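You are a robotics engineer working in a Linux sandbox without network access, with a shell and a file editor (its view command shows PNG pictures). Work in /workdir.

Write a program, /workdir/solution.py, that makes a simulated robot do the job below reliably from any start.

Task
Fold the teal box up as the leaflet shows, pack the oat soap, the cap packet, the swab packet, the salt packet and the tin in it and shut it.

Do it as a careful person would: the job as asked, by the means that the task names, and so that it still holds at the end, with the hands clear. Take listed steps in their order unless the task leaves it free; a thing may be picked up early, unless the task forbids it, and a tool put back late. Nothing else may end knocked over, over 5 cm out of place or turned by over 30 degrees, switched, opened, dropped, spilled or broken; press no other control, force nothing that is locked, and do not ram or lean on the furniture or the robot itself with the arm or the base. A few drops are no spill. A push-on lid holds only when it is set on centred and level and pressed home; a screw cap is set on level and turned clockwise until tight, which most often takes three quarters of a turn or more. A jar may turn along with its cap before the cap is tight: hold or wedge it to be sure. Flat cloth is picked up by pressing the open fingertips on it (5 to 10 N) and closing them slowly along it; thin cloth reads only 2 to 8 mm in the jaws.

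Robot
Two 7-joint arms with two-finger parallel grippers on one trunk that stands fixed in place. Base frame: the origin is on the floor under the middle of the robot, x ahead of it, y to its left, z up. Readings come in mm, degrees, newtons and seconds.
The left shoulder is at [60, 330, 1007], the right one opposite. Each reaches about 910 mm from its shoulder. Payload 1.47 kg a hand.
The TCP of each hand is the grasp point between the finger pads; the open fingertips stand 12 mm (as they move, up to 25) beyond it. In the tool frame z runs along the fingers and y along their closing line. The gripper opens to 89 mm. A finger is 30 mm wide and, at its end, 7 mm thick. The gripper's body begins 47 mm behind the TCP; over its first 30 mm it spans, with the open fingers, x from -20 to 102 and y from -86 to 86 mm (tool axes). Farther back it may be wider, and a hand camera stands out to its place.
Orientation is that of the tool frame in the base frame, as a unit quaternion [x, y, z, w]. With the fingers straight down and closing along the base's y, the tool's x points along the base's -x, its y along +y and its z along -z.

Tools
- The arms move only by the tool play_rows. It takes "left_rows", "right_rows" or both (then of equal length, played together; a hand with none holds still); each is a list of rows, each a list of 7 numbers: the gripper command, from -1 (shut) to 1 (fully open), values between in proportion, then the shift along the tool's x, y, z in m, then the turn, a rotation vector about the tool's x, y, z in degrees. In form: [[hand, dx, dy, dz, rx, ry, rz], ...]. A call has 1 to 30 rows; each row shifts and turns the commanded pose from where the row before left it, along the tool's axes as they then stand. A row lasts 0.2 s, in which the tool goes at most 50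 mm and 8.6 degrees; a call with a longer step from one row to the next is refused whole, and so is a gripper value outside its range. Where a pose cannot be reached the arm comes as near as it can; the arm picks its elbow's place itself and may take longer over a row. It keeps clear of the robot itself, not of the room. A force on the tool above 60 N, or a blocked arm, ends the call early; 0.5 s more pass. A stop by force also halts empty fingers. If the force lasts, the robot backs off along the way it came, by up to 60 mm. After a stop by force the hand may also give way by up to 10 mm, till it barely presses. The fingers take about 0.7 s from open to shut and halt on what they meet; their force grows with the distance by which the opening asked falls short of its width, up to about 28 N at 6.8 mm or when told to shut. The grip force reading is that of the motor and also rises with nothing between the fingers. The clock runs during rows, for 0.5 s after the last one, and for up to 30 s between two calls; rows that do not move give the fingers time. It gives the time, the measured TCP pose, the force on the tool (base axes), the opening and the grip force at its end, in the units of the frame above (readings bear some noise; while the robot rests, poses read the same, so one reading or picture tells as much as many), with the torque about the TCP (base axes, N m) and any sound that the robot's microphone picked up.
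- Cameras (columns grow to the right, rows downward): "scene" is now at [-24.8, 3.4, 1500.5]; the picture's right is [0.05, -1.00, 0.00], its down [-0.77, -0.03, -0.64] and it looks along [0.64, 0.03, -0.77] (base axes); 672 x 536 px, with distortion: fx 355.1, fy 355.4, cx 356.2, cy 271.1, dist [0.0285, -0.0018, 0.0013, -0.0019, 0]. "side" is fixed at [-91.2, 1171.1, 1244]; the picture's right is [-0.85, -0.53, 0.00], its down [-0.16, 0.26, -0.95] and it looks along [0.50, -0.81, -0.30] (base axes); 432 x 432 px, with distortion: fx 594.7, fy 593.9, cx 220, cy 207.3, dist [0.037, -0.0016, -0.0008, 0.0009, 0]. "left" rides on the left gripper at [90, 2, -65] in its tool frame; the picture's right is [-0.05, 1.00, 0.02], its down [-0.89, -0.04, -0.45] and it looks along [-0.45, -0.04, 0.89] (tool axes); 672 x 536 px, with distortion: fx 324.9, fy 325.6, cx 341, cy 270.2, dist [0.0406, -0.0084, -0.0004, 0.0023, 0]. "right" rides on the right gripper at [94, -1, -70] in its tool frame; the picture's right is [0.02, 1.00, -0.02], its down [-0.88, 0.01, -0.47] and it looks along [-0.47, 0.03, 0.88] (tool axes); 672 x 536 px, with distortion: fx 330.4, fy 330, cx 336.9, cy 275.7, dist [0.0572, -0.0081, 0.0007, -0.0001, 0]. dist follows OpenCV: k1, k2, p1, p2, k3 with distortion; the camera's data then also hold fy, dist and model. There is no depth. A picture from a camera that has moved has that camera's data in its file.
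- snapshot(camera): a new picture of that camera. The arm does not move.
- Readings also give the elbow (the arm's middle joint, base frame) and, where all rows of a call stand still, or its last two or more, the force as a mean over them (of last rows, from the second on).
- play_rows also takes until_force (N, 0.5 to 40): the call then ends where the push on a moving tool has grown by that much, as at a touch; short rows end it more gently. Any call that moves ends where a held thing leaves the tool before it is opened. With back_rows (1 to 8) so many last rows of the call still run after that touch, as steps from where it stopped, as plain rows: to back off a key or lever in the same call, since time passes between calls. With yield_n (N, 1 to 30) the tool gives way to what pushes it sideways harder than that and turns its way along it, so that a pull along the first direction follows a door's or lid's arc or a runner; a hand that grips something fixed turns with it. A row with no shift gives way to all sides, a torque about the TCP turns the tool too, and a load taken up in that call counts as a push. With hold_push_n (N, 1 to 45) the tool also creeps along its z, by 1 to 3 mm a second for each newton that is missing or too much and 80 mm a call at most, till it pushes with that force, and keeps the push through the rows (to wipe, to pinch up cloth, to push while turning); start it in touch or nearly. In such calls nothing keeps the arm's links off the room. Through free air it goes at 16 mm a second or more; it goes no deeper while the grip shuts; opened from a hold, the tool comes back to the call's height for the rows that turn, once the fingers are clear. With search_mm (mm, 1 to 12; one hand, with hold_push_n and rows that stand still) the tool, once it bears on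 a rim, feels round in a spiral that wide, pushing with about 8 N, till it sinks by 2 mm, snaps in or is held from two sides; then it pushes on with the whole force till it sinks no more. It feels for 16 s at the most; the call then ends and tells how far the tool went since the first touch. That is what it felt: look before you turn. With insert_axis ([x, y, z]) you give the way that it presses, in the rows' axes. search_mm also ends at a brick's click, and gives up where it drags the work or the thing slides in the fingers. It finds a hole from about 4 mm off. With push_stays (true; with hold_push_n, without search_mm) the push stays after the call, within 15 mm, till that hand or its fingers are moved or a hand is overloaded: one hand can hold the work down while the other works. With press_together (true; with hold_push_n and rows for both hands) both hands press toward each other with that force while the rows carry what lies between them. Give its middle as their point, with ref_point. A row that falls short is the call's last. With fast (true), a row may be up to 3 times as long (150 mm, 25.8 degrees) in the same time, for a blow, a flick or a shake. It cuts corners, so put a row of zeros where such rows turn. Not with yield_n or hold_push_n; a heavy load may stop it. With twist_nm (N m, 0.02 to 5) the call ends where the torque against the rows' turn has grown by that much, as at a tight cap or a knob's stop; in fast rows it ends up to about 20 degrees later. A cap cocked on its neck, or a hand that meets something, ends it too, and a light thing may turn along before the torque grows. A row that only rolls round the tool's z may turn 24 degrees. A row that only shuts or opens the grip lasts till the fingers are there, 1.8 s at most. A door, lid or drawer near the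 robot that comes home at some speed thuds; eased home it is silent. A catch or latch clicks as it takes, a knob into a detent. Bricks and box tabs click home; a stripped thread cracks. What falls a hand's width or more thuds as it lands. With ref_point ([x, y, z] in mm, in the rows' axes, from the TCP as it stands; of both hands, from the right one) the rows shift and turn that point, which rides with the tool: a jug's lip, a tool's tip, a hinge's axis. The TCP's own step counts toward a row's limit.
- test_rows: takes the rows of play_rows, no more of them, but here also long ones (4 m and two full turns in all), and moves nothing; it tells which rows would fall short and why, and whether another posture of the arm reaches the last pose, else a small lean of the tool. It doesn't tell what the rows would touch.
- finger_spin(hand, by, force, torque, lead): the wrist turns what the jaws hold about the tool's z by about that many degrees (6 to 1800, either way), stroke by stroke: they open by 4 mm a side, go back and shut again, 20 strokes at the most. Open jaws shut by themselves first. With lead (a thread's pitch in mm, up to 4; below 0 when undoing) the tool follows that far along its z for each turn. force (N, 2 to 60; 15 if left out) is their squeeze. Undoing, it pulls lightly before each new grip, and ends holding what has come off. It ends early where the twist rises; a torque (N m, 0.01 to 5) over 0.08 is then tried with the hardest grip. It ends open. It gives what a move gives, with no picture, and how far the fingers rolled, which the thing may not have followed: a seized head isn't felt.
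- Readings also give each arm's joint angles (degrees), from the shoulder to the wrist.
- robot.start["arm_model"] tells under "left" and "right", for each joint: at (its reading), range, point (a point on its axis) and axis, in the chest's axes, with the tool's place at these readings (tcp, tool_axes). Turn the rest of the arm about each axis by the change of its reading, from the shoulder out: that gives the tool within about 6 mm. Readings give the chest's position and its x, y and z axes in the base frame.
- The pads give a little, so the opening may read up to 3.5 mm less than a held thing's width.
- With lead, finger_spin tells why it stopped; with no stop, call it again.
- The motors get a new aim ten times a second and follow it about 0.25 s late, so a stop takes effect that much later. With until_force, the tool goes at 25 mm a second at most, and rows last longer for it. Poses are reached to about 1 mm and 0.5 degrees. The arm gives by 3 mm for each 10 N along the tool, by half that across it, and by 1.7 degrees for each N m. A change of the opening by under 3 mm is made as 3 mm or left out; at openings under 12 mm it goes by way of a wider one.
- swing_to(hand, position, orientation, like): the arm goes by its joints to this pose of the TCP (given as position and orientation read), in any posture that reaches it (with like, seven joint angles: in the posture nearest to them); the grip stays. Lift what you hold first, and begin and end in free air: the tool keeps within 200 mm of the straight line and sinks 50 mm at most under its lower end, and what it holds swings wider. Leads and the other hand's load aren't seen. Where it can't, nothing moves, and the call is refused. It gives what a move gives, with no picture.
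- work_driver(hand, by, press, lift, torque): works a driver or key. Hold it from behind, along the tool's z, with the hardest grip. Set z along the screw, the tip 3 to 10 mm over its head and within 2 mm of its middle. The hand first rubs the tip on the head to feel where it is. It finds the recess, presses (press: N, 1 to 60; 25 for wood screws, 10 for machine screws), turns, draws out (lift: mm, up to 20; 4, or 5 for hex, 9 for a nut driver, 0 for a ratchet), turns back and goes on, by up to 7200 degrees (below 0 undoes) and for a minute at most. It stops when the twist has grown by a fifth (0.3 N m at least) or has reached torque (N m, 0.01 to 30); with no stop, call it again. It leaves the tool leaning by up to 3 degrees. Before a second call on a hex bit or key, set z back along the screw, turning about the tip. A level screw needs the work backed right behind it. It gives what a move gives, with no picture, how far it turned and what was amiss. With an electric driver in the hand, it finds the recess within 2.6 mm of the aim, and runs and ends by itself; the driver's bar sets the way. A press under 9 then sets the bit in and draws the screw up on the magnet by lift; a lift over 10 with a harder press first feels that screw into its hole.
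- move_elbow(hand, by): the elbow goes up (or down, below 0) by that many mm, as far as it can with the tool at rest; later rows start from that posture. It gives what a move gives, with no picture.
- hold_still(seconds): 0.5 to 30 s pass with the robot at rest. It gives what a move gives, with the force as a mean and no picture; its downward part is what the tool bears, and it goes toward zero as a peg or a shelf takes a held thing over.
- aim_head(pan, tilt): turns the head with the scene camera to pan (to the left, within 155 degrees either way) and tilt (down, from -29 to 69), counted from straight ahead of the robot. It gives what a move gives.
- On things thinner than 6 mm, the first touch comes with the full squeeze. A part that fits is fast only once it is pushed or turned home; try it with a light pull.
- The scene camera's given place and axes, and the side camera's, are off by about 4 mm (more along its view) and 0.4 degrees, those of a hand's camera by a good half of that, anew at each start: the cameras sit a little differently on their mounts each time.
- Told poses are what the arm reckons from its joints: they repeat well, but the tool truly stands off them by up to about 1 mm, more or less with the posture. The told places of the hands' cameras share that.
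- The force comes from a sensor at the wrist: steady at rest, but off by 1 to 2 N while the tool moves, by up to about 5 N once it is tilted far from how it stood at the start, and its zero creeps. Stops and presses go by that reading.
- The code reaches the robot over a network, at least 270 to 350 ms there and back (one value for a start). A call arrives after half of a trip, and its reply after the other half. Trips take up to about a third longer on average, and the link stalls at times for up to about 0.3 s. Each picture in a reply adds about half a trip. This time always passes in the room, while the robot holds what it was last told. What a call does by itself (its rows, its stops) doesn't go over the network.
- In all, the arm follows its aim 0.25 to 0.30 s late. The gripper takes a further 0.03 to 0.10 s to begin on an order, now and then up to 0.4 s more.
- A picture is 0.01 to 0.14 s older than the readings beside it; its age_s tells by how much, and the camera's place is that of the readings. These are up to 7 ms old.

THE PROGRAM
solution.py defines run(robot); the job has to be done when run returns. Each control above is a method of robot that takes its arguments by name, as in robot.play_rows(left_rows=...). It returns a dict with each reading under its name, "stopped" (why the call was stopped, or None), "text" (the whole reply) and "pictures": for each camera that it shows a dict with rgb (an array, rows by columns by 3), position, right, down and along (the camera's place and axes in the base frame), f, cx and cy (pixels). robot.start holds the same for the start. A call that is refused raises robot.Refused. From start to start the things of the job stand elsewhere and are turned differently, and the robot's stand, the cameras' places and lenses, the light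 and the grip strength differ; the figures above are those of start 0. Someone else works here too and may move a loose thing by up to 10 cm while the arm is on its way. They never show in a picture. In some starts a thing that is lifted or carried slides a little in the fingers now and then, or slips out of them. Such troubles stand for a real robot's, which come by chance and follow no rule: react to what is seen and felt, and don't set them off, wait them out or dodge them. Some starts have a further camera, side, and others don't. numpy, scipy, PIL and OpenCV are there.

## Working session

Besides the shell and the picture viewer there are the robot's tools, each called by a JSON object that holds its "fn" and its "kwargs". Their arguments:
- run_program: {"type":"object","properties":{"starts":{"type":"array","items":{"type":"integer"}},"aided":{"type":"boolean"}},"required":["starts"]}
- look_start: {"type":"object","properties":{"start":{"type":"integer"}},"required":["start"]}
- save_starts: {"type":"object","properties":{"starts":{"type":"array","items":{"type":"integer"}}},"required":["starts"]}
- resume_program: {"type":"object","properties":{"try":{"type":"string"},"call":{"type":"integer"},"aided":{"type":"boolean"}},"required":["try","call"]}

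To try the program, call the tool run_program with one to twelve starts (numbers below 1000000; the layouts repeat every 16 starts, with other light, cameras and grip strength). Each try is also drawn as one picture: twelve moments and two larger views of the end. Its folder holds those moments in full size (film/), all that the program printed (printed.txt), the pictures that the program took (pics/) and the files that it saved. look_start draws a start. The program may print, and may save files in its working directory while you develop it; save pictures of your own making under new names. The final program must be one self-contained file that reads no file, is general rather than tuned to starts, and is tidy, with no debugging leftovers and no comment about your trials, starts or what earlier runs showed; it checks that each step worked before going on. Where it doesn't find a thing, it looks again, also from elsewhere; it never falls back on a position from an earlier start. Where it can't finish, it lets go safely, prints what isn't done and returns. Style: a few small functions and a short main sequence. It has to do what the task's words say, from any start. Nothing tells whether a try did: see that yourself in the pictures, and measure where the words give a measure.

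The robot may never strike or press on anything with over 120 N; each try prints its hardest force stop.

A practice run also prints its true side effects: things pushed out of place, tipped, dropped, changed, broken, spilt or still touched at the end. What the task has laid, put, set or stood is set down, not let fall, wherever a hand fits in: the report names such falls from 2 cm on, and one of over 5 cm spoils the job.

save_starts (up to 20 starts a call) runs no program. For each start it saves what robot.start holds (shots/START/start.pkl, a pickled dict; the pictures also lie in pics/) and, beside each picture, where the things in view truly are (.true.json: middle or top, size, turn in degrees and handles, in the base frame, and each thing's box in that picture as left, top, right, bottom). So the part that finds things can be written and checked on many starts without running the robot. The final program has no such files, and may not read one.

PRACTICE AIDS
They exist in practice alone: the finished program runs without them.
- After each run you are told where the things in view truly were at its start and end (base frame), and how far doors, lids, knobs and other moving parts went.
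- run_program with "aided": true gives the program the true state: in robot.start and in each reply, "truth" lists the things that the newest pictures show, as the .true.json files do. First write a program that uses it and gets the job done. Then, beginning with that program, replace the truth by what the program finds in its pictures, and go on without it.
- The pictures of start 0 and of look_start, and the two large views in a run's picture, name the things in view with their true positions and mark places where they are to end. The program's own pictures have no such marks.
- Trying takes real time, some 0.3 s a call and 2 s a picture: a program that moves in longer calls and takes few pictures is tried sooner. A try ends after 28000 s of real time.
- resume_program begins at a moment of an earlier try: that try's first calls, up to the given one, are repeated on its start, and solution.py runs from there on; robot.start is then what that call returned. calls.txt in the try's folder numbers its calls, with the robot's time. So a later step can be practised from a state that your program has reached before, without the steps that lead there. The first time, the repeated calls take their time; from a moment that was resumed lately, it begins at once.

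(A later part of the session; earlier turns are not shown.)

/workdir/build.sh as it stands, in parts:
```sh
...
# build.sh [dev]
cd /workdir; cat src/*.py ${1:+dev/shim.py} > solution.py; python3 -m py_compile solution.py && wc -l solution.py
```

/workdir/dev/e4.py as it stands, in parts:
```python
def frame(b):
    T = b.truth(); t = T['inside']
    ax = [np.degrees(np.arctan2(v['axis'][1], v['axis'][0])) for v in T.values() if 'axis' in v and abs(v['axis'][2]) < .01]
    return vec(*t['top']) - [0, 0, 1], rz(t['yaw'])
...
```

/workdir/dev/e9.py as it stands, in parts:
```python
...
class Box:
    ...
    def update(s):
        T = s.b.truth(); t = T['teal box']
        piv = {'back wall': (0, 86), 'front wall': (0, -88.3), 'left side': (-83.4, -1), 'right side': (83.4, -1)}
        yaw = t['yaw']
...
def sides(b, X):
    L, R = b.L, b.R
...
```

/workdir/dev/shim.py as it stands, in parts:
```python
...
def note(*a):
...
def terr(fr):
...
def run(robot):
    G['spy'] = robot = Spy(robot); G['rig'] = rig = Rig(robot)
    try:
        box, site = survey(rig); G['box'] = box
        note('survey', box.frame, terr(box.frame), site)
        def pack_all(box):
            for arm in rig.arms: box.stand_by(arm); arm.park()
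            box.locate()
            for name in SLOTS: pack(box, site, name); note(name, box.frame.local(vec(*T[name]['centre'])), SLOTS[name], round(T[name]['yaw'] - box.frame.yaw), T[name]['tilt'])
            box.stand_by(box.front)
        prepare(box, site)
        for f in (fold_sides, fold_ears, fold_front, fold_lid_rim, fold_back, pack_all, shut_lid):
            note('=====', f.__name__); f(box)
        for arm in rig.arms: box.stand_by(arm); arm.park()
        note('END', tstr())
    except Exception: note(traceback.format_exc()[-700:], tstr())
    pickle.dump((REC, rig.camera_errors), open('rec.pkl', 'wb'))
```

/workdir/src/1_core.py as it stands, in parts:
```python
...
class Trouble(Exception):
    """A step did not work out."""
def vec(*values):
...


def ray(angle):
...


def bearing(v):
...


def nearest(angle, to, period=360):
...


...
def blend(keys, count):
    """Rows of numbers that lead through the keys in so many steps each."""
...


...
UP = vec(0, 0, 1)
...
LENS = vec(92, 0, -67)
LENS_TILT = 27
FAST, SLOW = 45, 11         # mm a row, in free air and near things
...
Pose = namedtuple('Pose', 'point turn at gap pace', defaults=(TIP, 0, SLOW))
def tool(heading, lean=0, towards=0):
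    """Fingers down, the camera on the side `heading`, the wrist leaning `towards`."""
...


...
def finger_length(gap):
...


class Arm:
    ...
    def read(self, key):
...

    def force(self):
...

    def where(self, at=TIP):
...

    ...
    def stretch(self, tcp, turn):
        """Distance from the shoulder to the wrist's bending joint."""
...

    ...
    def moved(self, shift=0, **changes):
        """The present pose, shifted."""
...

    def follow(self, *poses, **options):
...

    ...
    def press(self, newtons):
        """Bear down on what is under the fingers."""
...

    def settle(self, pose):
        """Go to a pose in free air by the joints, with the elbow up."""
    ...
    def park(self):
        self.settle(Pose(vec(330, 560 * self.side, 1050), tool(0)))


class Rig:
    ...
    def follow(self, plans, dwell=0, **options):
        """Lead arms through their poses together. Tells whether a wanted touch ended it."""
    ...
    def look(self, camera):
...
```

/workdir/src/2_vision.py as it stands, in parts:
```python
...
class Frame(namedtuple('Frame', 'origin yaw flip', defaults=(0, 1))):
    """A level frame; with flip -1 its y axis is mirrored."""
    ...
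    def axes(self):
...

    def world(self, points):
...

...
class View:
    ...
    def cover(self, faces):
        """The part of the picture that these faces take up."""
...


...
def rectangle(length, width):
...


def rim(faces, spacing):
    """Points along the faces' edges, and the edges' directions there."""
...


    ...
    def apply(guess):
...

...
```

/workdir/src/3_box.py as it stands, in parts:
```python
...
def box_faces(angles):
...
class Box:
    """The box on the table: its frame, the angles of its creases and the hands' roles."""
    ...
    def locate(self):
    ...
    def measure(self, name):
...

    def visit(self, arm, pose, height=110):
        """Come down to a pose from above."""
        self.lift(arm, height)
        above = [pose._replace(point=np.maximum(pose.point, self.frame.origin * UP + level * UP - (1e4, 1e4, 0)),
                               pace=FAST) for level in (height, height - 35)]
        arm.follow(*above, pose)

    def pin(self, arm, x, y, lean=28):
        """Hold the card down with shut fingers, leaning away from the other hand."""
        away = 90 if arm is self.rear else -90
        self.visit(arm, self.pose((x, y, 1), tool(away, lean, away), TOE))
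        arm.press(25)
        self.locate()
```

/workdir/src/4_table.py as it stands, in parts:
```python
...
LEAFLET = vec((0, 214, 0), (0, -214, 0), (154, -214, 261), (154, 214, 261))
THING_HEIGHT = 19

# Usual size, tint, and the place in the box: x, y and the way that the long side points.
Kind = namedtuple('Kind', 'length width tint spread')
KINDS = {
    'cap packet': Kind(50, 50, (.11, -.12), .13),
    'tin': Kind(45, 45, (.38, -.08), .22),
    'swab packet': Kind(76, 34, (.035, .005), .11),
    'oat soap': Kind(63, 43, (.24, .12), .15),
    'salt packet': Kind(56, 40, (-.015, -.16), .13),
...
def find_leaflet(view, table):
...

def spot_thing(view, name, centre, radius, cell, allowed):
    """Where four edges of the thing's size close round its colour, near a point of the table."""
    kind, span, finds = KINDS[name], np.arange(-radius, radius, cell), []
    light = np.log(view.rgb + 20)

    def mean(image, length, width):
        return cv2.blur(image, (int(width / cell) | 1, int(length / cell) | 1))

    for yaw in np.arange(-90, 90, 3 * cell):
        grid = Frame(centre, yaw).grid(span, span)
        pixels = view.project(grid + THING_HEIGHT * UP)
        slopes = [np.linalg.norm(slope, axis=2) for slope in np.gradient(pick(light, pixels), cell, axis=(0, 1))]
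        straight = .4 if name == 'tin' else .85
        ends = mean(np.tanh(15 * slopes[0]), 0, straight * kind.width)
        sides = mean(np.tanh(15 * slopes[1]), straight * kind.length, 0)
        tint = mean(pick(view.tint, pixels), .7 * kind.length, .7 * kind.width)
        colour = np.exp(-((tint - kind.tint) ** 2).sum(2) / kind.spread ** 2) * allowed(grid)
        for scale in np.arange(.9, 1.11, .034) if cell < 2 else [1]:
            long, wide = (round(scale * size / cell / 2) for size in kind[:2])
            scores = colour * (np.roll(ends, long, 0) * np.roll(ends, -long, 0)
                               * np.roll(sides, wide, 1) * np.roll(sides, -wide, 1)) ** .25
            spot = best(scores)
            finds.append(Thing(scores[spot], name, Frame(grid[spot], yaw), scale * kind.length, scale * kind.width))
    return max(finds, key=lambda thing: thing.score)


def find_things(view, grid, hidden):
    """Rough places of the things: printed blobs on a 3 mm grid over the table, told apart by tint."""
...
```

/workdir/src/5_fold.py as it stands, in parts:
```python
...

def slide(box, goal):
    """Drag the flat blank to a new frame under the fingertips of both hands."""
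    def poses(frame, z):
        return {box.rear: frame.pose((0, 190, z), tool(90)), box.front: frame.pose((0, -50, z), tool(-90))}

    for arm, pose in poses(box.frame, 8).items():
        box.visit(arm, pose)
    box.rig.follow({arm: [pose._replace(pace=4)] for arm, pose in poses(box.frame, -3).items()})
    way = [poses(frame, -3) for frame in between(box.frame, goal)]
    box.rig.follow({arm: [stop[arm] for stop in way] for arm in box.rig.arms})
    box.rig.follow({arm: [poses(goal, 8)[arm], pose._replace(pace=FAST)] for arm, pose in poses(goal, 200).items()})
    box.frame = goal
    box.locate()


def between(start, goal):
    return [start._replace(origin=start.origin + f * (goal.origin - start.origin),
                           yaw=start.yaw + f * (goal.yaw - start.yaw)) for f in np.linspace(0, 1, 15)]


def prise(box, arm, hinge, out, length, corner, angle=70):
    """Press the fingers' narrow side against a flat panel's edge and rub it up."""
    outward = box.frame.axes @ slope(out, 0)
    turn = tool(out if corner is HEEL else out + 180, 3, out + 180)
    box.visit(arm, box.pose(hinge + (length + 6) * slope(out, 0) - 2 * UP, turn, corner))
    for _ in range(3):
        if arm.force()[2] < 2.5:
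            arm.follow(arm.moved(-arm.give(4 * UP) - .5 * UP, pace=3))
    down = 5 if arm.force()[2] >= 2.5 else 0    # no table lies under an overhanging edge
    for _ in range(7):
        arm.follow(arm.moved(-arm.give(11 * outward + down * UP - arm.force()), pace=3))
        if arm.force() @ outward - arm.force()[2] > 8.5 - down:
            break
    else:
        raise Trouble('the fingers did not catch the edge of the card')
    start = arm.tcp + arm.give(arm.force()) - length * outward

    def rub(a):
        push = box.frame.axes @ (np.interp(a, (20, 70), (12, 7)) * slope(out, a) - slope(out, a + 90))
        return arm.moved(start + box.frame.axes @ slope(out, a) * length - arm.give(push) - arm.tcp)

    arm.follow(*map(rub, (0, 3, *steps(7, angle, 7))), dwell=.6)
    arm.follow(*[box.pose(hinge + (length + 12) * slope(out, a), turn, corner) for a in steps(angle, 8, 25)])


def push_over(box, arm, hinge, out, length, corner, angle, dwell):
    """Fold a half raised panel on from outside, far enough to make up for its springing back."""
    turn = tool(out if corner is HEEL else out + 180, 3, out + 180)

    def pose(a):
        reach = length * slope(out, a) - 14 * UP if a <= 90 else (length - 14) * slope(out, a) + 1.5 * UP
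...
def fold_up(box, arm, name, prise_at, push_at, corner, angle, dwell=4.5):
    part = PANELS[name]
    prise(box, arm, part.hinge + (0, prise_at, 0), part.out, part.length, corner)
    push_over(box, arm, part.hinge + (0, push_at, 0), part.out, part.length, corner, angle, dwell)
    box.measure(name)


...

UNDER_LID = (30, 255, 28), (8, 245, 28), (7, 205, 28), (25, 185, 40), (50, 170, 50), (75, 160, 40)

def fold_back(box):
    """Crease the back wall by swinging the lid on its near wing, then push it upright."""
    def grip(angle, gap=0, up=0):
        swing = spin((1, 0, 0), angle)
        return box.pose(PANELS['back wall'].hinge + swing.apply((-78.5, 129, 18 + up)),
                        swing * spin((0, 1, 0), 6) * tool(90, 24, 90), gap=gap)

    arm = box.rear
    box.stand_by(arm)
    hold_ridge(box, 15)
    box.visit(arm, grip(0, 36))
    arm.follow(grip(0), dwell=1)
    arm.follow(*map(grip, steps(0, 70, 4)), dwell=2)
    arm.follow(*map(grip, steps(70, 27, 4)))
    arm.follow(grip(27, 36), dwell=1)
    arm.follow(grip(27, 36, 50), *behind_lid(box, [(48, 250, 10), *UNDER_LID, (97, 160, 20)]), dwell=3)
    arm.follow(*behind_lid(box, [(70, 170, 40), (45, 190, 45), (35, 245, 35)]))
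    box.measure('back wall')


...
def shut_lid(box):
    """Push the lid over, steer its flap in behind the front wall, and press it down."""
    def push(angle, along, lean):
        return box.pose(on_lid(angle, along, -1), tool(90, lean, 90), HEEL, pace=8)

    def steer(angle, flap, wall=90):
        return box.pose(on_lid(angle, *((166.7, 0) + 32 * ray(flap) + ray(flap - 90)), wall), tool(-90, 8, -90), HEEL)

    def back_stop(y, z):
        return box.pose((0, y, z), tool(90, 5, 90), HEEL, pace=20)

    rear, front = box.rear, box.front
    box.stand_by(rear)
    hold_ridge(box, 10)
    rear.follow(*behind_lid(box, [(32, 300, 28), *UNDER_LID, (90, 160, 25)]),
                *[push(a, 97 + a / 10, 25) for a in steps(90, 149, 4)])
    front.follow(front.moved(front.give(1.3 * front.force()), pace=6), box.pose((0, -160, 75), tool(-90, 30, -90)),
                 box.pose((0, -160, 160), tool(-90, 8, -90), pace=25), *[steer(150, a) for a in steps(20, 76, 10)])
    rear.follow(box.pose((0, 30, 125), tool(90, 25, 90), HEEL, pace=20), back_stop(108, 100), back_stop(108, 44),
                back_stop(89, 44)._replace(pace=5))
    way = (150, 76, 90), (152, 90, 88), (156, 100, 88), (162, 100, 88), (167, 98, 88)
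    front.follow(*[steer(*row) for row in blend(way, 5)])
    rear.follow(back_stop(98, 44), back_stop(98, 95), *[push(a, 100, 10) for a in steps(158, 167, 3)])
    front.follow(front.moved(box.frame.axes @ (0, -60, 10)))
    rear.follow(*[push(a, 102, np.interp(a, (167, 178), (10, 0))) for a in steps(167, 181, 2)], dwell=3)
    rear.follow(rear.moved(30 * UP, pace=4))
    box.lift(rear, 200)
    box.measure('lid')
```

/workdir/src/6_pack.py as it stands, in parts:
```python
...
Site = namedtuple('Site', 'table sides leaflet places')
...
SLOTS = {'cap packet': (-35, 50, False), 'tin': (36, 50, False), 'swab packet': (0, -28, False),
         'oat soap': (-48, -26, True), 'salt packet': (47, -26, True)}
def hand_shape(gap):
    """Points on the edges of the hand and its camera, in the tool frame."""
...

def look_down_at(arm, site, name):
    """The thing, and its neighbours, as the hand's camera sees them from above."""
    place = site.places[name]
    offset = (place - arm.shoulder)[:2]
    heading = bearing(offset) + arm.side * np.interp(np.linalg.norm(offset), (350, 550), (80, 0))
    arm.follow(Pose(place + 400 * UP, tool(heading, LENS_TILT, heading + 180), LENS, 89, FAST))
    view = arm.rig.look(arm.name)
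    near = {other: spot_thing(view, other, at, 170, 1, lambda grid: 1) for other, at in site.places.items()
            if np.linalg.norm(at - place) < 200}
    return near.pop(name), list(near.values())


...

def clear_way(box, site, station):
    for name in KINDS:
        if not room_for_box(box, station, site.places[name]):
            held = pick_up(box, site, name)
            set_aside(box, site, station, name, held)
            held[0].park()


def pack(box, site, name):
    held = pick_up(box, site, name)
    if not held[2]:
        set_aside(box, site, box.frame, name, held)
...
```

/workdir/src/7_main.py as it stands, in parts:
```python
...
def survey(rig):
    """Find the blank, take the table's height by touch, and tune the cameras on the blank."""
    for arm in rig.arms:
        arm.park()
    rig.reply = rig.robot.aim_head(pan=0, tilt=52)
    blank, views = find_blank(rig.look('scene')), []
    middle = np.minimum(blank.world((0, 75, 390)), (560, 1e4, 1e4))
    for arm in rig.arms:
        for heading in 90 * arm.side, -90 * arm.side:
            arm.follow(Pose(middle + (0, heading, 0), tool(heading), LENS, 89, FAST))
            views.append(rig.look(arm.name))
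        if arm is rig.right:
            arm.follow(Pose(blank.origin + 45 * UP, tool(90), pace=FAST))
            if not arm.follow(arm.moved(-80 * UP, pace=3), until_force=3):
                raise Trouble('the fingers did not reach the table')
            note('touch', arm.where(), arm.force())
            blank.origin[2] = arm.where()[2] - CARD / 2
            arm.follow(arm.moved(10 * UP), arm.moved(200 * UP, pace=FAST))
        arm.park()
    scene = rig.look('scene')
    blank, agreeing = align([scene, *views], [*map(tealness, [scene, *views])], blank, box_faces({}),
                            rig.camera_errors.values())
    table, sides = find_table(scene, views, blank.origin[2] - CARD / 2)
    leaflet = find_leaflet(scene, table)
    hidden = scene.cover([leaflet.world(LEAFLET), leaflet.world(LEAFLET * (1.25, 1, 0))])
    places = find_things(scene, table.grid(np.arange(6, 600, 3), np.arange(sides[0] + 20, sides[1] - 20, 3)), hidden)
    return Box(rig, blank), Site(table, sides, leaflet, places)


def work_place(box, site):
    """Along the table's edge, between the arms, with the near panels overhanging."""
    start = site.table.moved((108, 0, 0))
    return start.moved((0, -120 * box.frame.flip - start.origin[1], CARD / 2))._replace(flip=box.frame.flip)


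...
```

View /workdir/tmp/a.png

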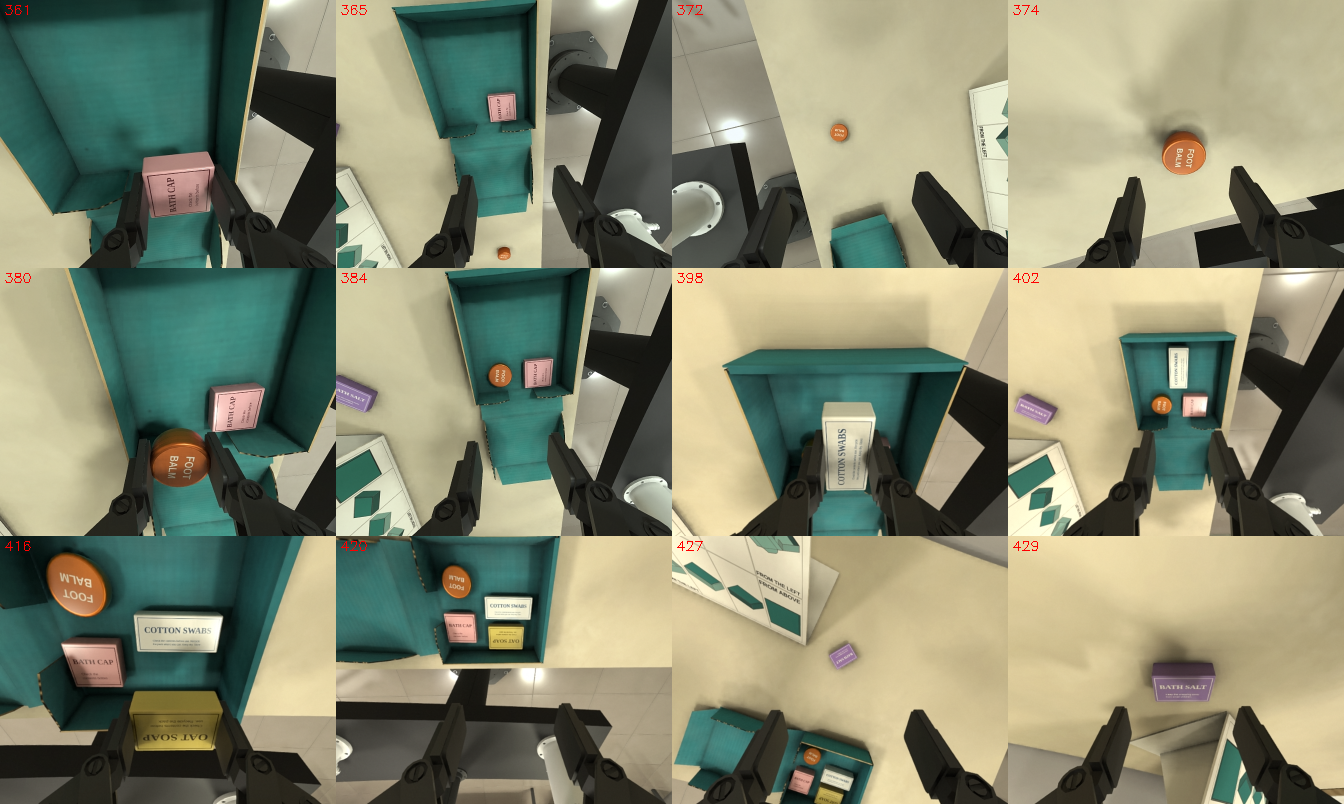

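```bash
cd /workdir && python3 - <<'EOF'
import re
p='src/5_fold.py'; s=open(p).read()
a=s.index('def slide'); b=s.index('def prise')
s=s[:a]+'''def between(start, goal):
    return [start._replace(origin=start.origin + f * (goal.origin - start.origin),
                           yaw=start.yaw + f * (goal.yaw - start.yaw)) for f in np.linspace(0, 1, 15)]


def notches(way):
    """The notch at each end of the blank from which a push keeps it on its way."""
    spine = np.linspace((0, -150, 0), (0, 310, 0), 12)
    drift = way[7].local(way[8].world(spine)) - spine
    drift /= np.linalg.norm(drift, axis=1, keepdims=True)
    (across, along, _), torque = drift.mean(0), np.cross(spine, drift)[:, 2].mean()

    def least_push(pair):
        pushes = np.linalg.solve([(1, 1), -pair[:, 1]], (across, torque - pair[int(along < 0), 0] * along))
        return min(-pushes * pair[:, 0])

    return max((vec((front, -159.5, 0), (rear, 322, 0)) for front in (87, -87) for rear in (82, -82)), key=least_push)


def slide(box, goal):
    """Push the flat blank to a new frame, with the fingers of both hands on the table."""
    def pose(frame, notch, z, clear=0, pace=SLOW):
        return frame.pose(notch + clear * np.sign(notch) + z * UP, tool(90 * np.sign(notch[1])), pace=pace)

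    way = between(box.frame, goal)
    hands = dict(zip((box.front, box.rear), notches(way)))
    for arm, notch in hands.items():
        box.visit(arm, pose(box.frame, notch, -2.5, 7))
    box.rig.follow({arm: [pose(frame, notch, -2.5) for frame in way] for arm, notch in hands.items()})
    box.rig.follow({arm: [pose(goal, notch, 3, 7), pose(goal, notch, 200, 7, FAST)] for arm, notch in hands.items()})
    box.frame = goal
    box.overlook()


'''+s[b:]
s=s.replace("""    prise(box, arm, part.hinge + (0, prise_at, 0), part.out, part.length, corner)
""","""    prise(box, arm, part.hinge + (0, prise_at, 0), part.out, part.length, corner)
    box.measure(name)
    box.locate()
""")
s=s.replace("UNDER_LID = (30, 255, 28), (8, 245, 28),","UNDER_LID = (32, 300, 28), (8, 270, 28),").replace("[(48, 250, 10), *UNDER_LID","[(50, 270, 10), *UNDER_LID").replace("(45, 190, 45), (35, 245, 35)]))","(45, 190, 45), (22, 215, 35), (22, 290, 30)]))").replace("[(32, 300, 28), *UNDER_LID","[*UNDER_LID")
open(p,'w').write(s)

p='src/3_box.py'; s=open(p).read()
s=s.replace("arm.press(25)","arm.press(32)")
s=s.replace('''    def visit(self''','''    def overlook(self):
        """Locate the box with both hands looking in from above its ends."""
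        for arm, end in (self.front, -1), (self.rear, 1):
            arm.settle(self.pose((0, 75 + 200 * end, 240), tool(0)))
        self.locate()

    def visit(self''')
open(p,'w').write(s)

p='src/1_core.py'; s=open(p).read()
s=s.replace("""        self.settle(Pose(vec(330, 560 * self.side, 1050), tool(0)))
""","""        rest = Pose(vec(330, 560 * self.side, 1050), tool(0))
        if np.linalg.norm(self.where() - rest.point) > 5:
            self.settle(rest)
""")
open(p,'w').write(s)

p='src/6_pack.py'; s=open(p).read()
a=s.index('def look_down_at')
s=s[:a]+'''def search_table(box, site):
    """Rough places of all the things, from the head's camera."""
    for arm in box.rig.arms:
        arm.park()
    scene = box.rig.look('scene')
    hidden = scene.cover([site.leaflet.world(LEAFLET), site.leaflet.world(LEAFLET * (1.25, 1, 0))])
    grid = site.table.grid(np.arange(6, 600, 3), np.arange(site.sides[0] + 20, site.sides[1] - 20, 3))
    return find_things(scene, grid, hidden)


def look_down_at(rig, place):
    """The arm on that side, and its camera's view of the place from above."""
    arm, other = rig.arms[::1 if place[1] > 0 else -1]
    other.park()
    offset = (place - arm.shoulder)[:2]
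    heading = bearing(offset) + arm.side * np.interp(np.linalg.norm(offset), (350, 550), (80, 0))
    arm.settle(Pose(place + 400 * UP, tool(heading, LENS_TILT, heading + 180), LENS))
    arm.follow(arm.moved(gap=89))
    return arm, rig.look(arm.name)


def likely_places(box, site, name):
    yield site.places[name]
    yield search_table(box, site)[name]
    yield from site.table.grid((110, 270), np.arange(-500, 501, 200)).reshape(-1, 3)


def find_thing(box, site, name):
    """The arm that is over the thing, the thing and its neighbours."""
    for place in likely_places(box, site, name):
        for _ in range(2):
            arm, view = look_down_at(box.rig, place)
            thing = spot_thing(view, name, place, 170)
            if thing.score < .58:
                break
            if np.linalg.norm(thing.frame.origin - place) < 50:
                others = [spot_thing(view, other, at, 80) for other, at in site.places.items()
                          if other != name and np.linalg.norm(at - place) < 200]
                site.places[name] = thing.frame.origin
                return arm, thing, [other for other in others if other.score > .4]
            place = thing.frame.origin
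    raise Trouble(f'the {name} is nowhere to be seen')


def obstacles(box, site, others):
    faces = [site.leaflet.world(LEAFLET * (1, share, 1)) for share in np.linspace(.04, 1, 13)]
    faces += [site.leaflet.world([(0, y, 0), (154, y, 261), (193, y, 0)]) for y in (-170, 170)]
    faces += [other.frame.world(rectangle(other.length, other.width) + z * UP) for other in others for z in (8, 19)]
    walls = rim(box_faces(box.angles), 5)[0]
    return KDTree(np.vstack([rim(faces, 5)[0], box.frame.world(walls[walls[:, 2] > 5])]))


def choose_grasp(arm, thing, around):
    """The best grasp and the width that it meets: upright and as the slot asks, if room and reach allow."""
    options = []
    for quarter in range(0, 360, 15 if thing.name == 'tin' else 90):
        ends = quarter % 180 == 90 and thing.length > thing.width
        width = thing.length if ends else thing.width
        heading, gap = thing.frame.yaw + quarter, min(width + 22, 89)
        if abs(nearest(heading - bearing(thing.frame.origin - arm.shoulder) + 10 * arm.side, 0)) > 160:
            continue
        shape = hand_shape(gap)
        for pitch in range(-35, 31, 5):
            turn = tool(heading, pitch, heading)
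            grasp = Pose(thing.frame.origin + (4 + (6, 15) @ abs(ray(pitch))) * UP, turn,
                         (finger_length(width) - 6) * UP, gap)
            tcp = grasp.point - turn.apply(grasp.at)
            if arm.stretch(tcp, turn) > 633:
                continue
            swept = np.vstack([tcp + turn.apply(shape - rise * UP) for rise in range(0, 280, 40)])
            room = min(30, around.query(swept, distance_upper_bound=30)[0].min())
            awry = abs(pitch) + 20 * (ends != SLOTS[thing.name][2])
            twist = np.degrees((turn * arm.turn.inv()).magnitude())
            cost = awry + 6 * max(0, 15 - room) + 6 * max(0, width - 72) - room / 10 + twist / 200
            options.append((cost, grasp, width, awry, room))
    if not options:
        raise Trouble(f'the {thing.name} is out of reach')
    return min(options, key=lambda option: option[0])[1:]


def pick_up(arm, thing, grasp, width):
    shaft = -grasp.turn.apply(UP)
    arm.follow(*[grasp._replace(point=grasp.point + shaft * rise / shaft[2], pace=FAST) for rise in (280, 150, 55)])
    again = spot_thing(arm.rig.look(arm.name), thing.name, thing.frame.origin, 70)
    if again.score < .45 or np.linalg.norm(again.frame.origin - thing.frame.origin) > 18:
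        raise Trouble(f'the {thing.name} has moved')
    if arm.follow(grasp, until_force=5):
        raise Trouble(f'the fingers met something above the {thing.name}')
    for gap in np.arange(width - 4, width - 15, -3.5):
        arm.follow(arm.moved(gap=gap), dwell=.8)
        if abs(arm.read('finger_gap') - width) < 10 and arm.read('finger_gap') > gap + 1.5:
            return
    raise Trouble(f'the jaws missed the {thing.name}')


def carry(box, site, arm, goal):
    """Take what the hand holds to a pose, as low as the box allows, and set it down there."""
    start = arm.where(goal.at)
    back = site.table.axes[:, 0] * min(0, 200 - site.table.local(start)[0])    # away from the leaflet
    walls = box.frame.world(rim(box_faces(box.angles), 10)[0])
    passed = KDTree(vec(*blend([start, start + back, goal.point], 30))[:, :2]).query(walls[:, :2])[0] < 110
    level = np.max(walls[passed, 2], initial=site.table.origin[2] + THING_HEIGHT) + 30
    rise = (level - start[2]) * UP
    arm.follow(arm.moved(15 * UP), arm.moved(rise, pace=30), arm.moved(rise + back, pace=30),
               goal._replace(point=vec(*goal.point[:2], level), gap=arm.gap, pace=30))
    if level > goal.point[2] + 80:
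        arm.follow(goal._replace(point=goal.point + 75 * UP, gap=arm.gap, pace=30))
    arm.rig.look(arm.name)
    arm.follow(goal._replace(point=goal.point - 6 * UP, gap=arm.gap), until_force=3)
    note('down', arm.where(goal.at) - goal.point, arm.force(), arm.read('finger_gap'))


def let_go(arm, height):
    arm.follow(arm.moved(gap=min(89, arm.read('finger_gap') + 9)), dwell=.8)
    arm.follow(arm.moved(60 * UP), arm.moved(max(60, height - arm.tcp[2]) * UP, pace=FAST))


def outside(frame, points, x, ys):
    """How far points lie outside the strip up to x and between the ys of a frame."""
    local = frame.local(points)
    return np.hypot(np.maximum(abs(local[..., 0]) - x, 0), local[..., 1] - np.clip(local[..., 1], *ys))


def leeway(box, station, points):
    """How far points are from the blank's way to the station and from the work there."""
    swept = [outside(frame, points, 150, (-215, 370)) for frame in between(box.frame, station)]
    return np.min([*swept, outside(station, points, 180, (-250, 400))], 0)


def spare_spot(box, site, station, arm, name):
    spots = site.table.grid(np.arange(70, 260, 10), np.arange(site.sides[0] + 70, site.sides[1] - 70, 10))
    spots = spots.reshape(-1, 3)
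    reach = np.linalg.norm((spots - arm.shoulder)[:, :2], axis=1)
    apart = np.min([np.linalg.norm(spots - at, axis=1) for other, at in site.places.items() if other != name], 0)
    free = (leeway(box, station, spots) > 70) & (300 < reach) & (reach < 690)
    costs = np.linalg.norm(spots - site.places[name], axis=1) + 10 * np.maximum(0, 130 - apart) + 1e4 * ~free
    return spots[np.argmin(costs)]


def in_slot(box, thing):
    askew = 0 if thing.name == 'tin' else nearest(thing.frame.yaw - box.frame.yaw - 90, 0,
                                                  180 if thing.length > thing.width else 90)
    return np.all(abs(box.frame.local(thing.frame.origin)[:2] - SLOTS[thing.name][:2]) < 8) and abs(askew) < 10


def shift_thing(box, site, name, station=None):
    """Move a thing until it is seen to be in its slot or, given a station, clear of that."""
    for _ in range(7):
        arm, thing, others = find_thing(box, site, name)
        note('found', name, round(thing.score, 2), thing.frame.origin - T[name]['centre'] if T else '', box.frame.local(thing.frame.origin), round(thing.frame.yaw - box.frame.yaw))
        if not station and outside(box.frame, thing.frame.origin, 83, (-88, 86)) < 30:
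            box.locate()
        if leeway(box, station, thing.frame.origin) > 50 if station else in_slot(box, thing):
            return
        grasp, width, awry, room = choose_grasp(arm, thing, obstacles(box, site, others))
        note('grasp', round(width), awry, round(room))
        if station or awry:
            spot = spare_spot(box, site, station or box.frame, arm, name)
            goal = grasp._replace(point=grasp.point + spot - thing.frame.origin)
        else:
            x, y, by_ends = SLOTS[name]
            goal = box.pose((x, y, 11), tool(0 if by_ends else -90), grasp.at)
        try:
            pick_up(arm, thing, grasp, width)
            note('gripped', arm.read('finger_gap'), arm.read('grasp_force'))
            carry(box, site, arm, goal)
        except Trouble as trouble:
            note(f'Trying again: {trouble}.', box.frame.local(arm.where(grasp.at)))
        site.places[name] = vec(*arm.where(grasp.at)[:2], site.table.origin[2])
        let_go(arm, site.table.origin[2] + 260)
    raise Trouble(f'the {name} could not be put in its place')
'''
open(p,'w').write(s)

p='src/4_table.py'; s=open(p).read()
s=s.replace("def spot_thing(view, name, centre, radius, cell, allowed):","def spot_thing(view, name, centre, radius):")
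s=s.replace("np.arange(-radius, radius, cell), []","np.arange(-radius, radius), []").replace("(int(width / cell) | 1, int(length / cell) | 1)","(int(width) | 1, int(length) | 1)")
s=s.replace("np.arange(-90, 90, 3 * cell)","range(-90, 90, 3)").replace("pixels), cell, axis","pixels), axis").replace(" * allowed(grid)","").replace(" if cell < 2 else [1]","").replace("size / cell / 2","size / 2")
s=s.replace("# Usual size, tint, and the place in the box: x, y and the way that the long side points.","# A thing's usual size, its tint and how far the light may shift that.")
open(p,'w').write(s)

p='src/7_main.py'; s=open(p).read()
a=s.index("    leaflet = find_leaflet"); b=s.index("def work_place")
s=s[:a]+'''    box, site = Box(rig, blank), Site(table, sides, find_leaflet(scene, table), {})
    site.places.update(search_table(box, site))
    return box, site


'''+s[b:]
a=s.index("    clear_way(")
s=s[:a]+'''    for name in KINDS:
        shift_thing(box, site, name, station)
    box.overlook()
    ends = vec((0, -150, 0), (0, 310, 0))
    for _ in range(5):
        if np.all(abs(station.local(box.frame.world(ends)) - ends) < (7, 20, 9)):
            return
        slide(box, station)
    raise Trouble('the flat box could not be pushed to the edge of the table')
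'''
open(p,'w').write(s)
p='dev/shim.py'; s=open(p).read()
s=s.replace("pack(box, site, name);","shift_thing(box, site, name);").replace("note('survey', box.frame, terr(box.frame), site)","note('survey', box.frame, terr(box.frame), site.table)")
open(p,'w').write(s)
EOF
./build.sh dev; cat > tmp/t.py <<'EOF'
exec(open('/workdir/dev/off.py').read())
Tb=pickle.load(open('/workdir/data/tab.pkl','rb')); print(Tb[0])
C=pickle.load(open('/workdir/data/cal.pkl','rb'))
for n in range(16):
    fr=Frame(*C[n][0]); tb=Frame(*Tb[n][0])
    class B: frame=fr
    st=work_place(B, Site(tb,0,0,0)); N=notches(between(fr,st)); W=fr.world(N)
    sh=vec((60,-330*fr.flip),(60,330*fr.flip))
    print(n, fr.origin[:2], round(fr.yaw), st.origin[:2], st.yaw, N[:,0], np.linalg.norm(W[:,:2]-sh,axis=1), np.linalg.norm(st.world(N)[:,:2]-sh,axis=1))
EOF
python3 tmp/t.py
```

```text
1123 solution.py
((array([341.9,  -7.5, 743.2]), np.float64(-1.25), 1), [np.int64(-574), np.int64(774)], (array([813.4,  57.3, 743.2]), np.float64(-1.5), 1))
0 [582.3  25.1] 27 [ 447.5 -120. ] -1.25 [87. 82.] [718.1 449.4] [473.5 493.9]
1 [ 609.3 -213.9] -15 [ 516.9 -119.7] -4.75 [87. 82.] [595.8 754.5] [532.2 581.3]
2 [536.3 -24.7] 31 [ 496.1 -119.9] 2.25 [ 87. -82.] [667.5 269.3] [532.  365.9]
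3 [447.1 -73.5] -21 [ 395.8 -119.8] 3.0 [87. 82.] [418.2 593.8] [434.6 419.6]
4 [ 590.8 -179.4] 9 [ 513.3 -119.6] -6.0 [87. 82.] [640.7 591.4] [524.9 585. ]
5 [491.5   7.4] -21 [ 412.4 -119.6] -6.25 [-87.  82.] [366.3 626.8] [256. 489.]
6 [433.8  94.4] -31 [395.7 120. ] -1.25 [ 87. -82.] [550.8 235.7] [429.4 278.8]
7 [586.9  94.1] -5 [ 495.7 -119.2] 5.5 [87. 82.] [653.  640.9] [541.  501.3]
8 [575.2 -73.8] 16 [ 479.5 -120. ] -0.75 [87. 82.] [654.7 511.2] [506.8 521.9]
9 [449.9 -38.8] -33 [ 426.5 -120. ] -0.25 [-87.  82.] [308.1 650.2] [283.4 467.8]
10 [ 621.2 -182.8] 42 [ 552.5 -119.6] -7.0 [ 87. -82.] [738. 435.] [561.  466.1]
11 [ 623.  -164.3] -11 [ 536.  -119.7] -5.5 [87. 82.] [617.5 732.2] [549.  604.2]
12 [435.5  -0.6] 1 [ 443.4 -119.6] 4.0 [-87.  82.] [337.2 449.3] [311.1 459.5]
13 [440.2   8.7] 15 [ 387.5 -119.9] -1.75 [ 87. -82.] [544.9 222.2] [412.4 284.6]
14 [ 544.1 -125.5] 3 [ 403.7 -119.6] -6.0 [87. 82.] [580.6 566.1] [415.8 479.2]
15 [591.5 -49. ] 29 [ 470.4 -119.7] -5.0 [87. 82.] [708.4 452.5] [485.1 537.6]
```

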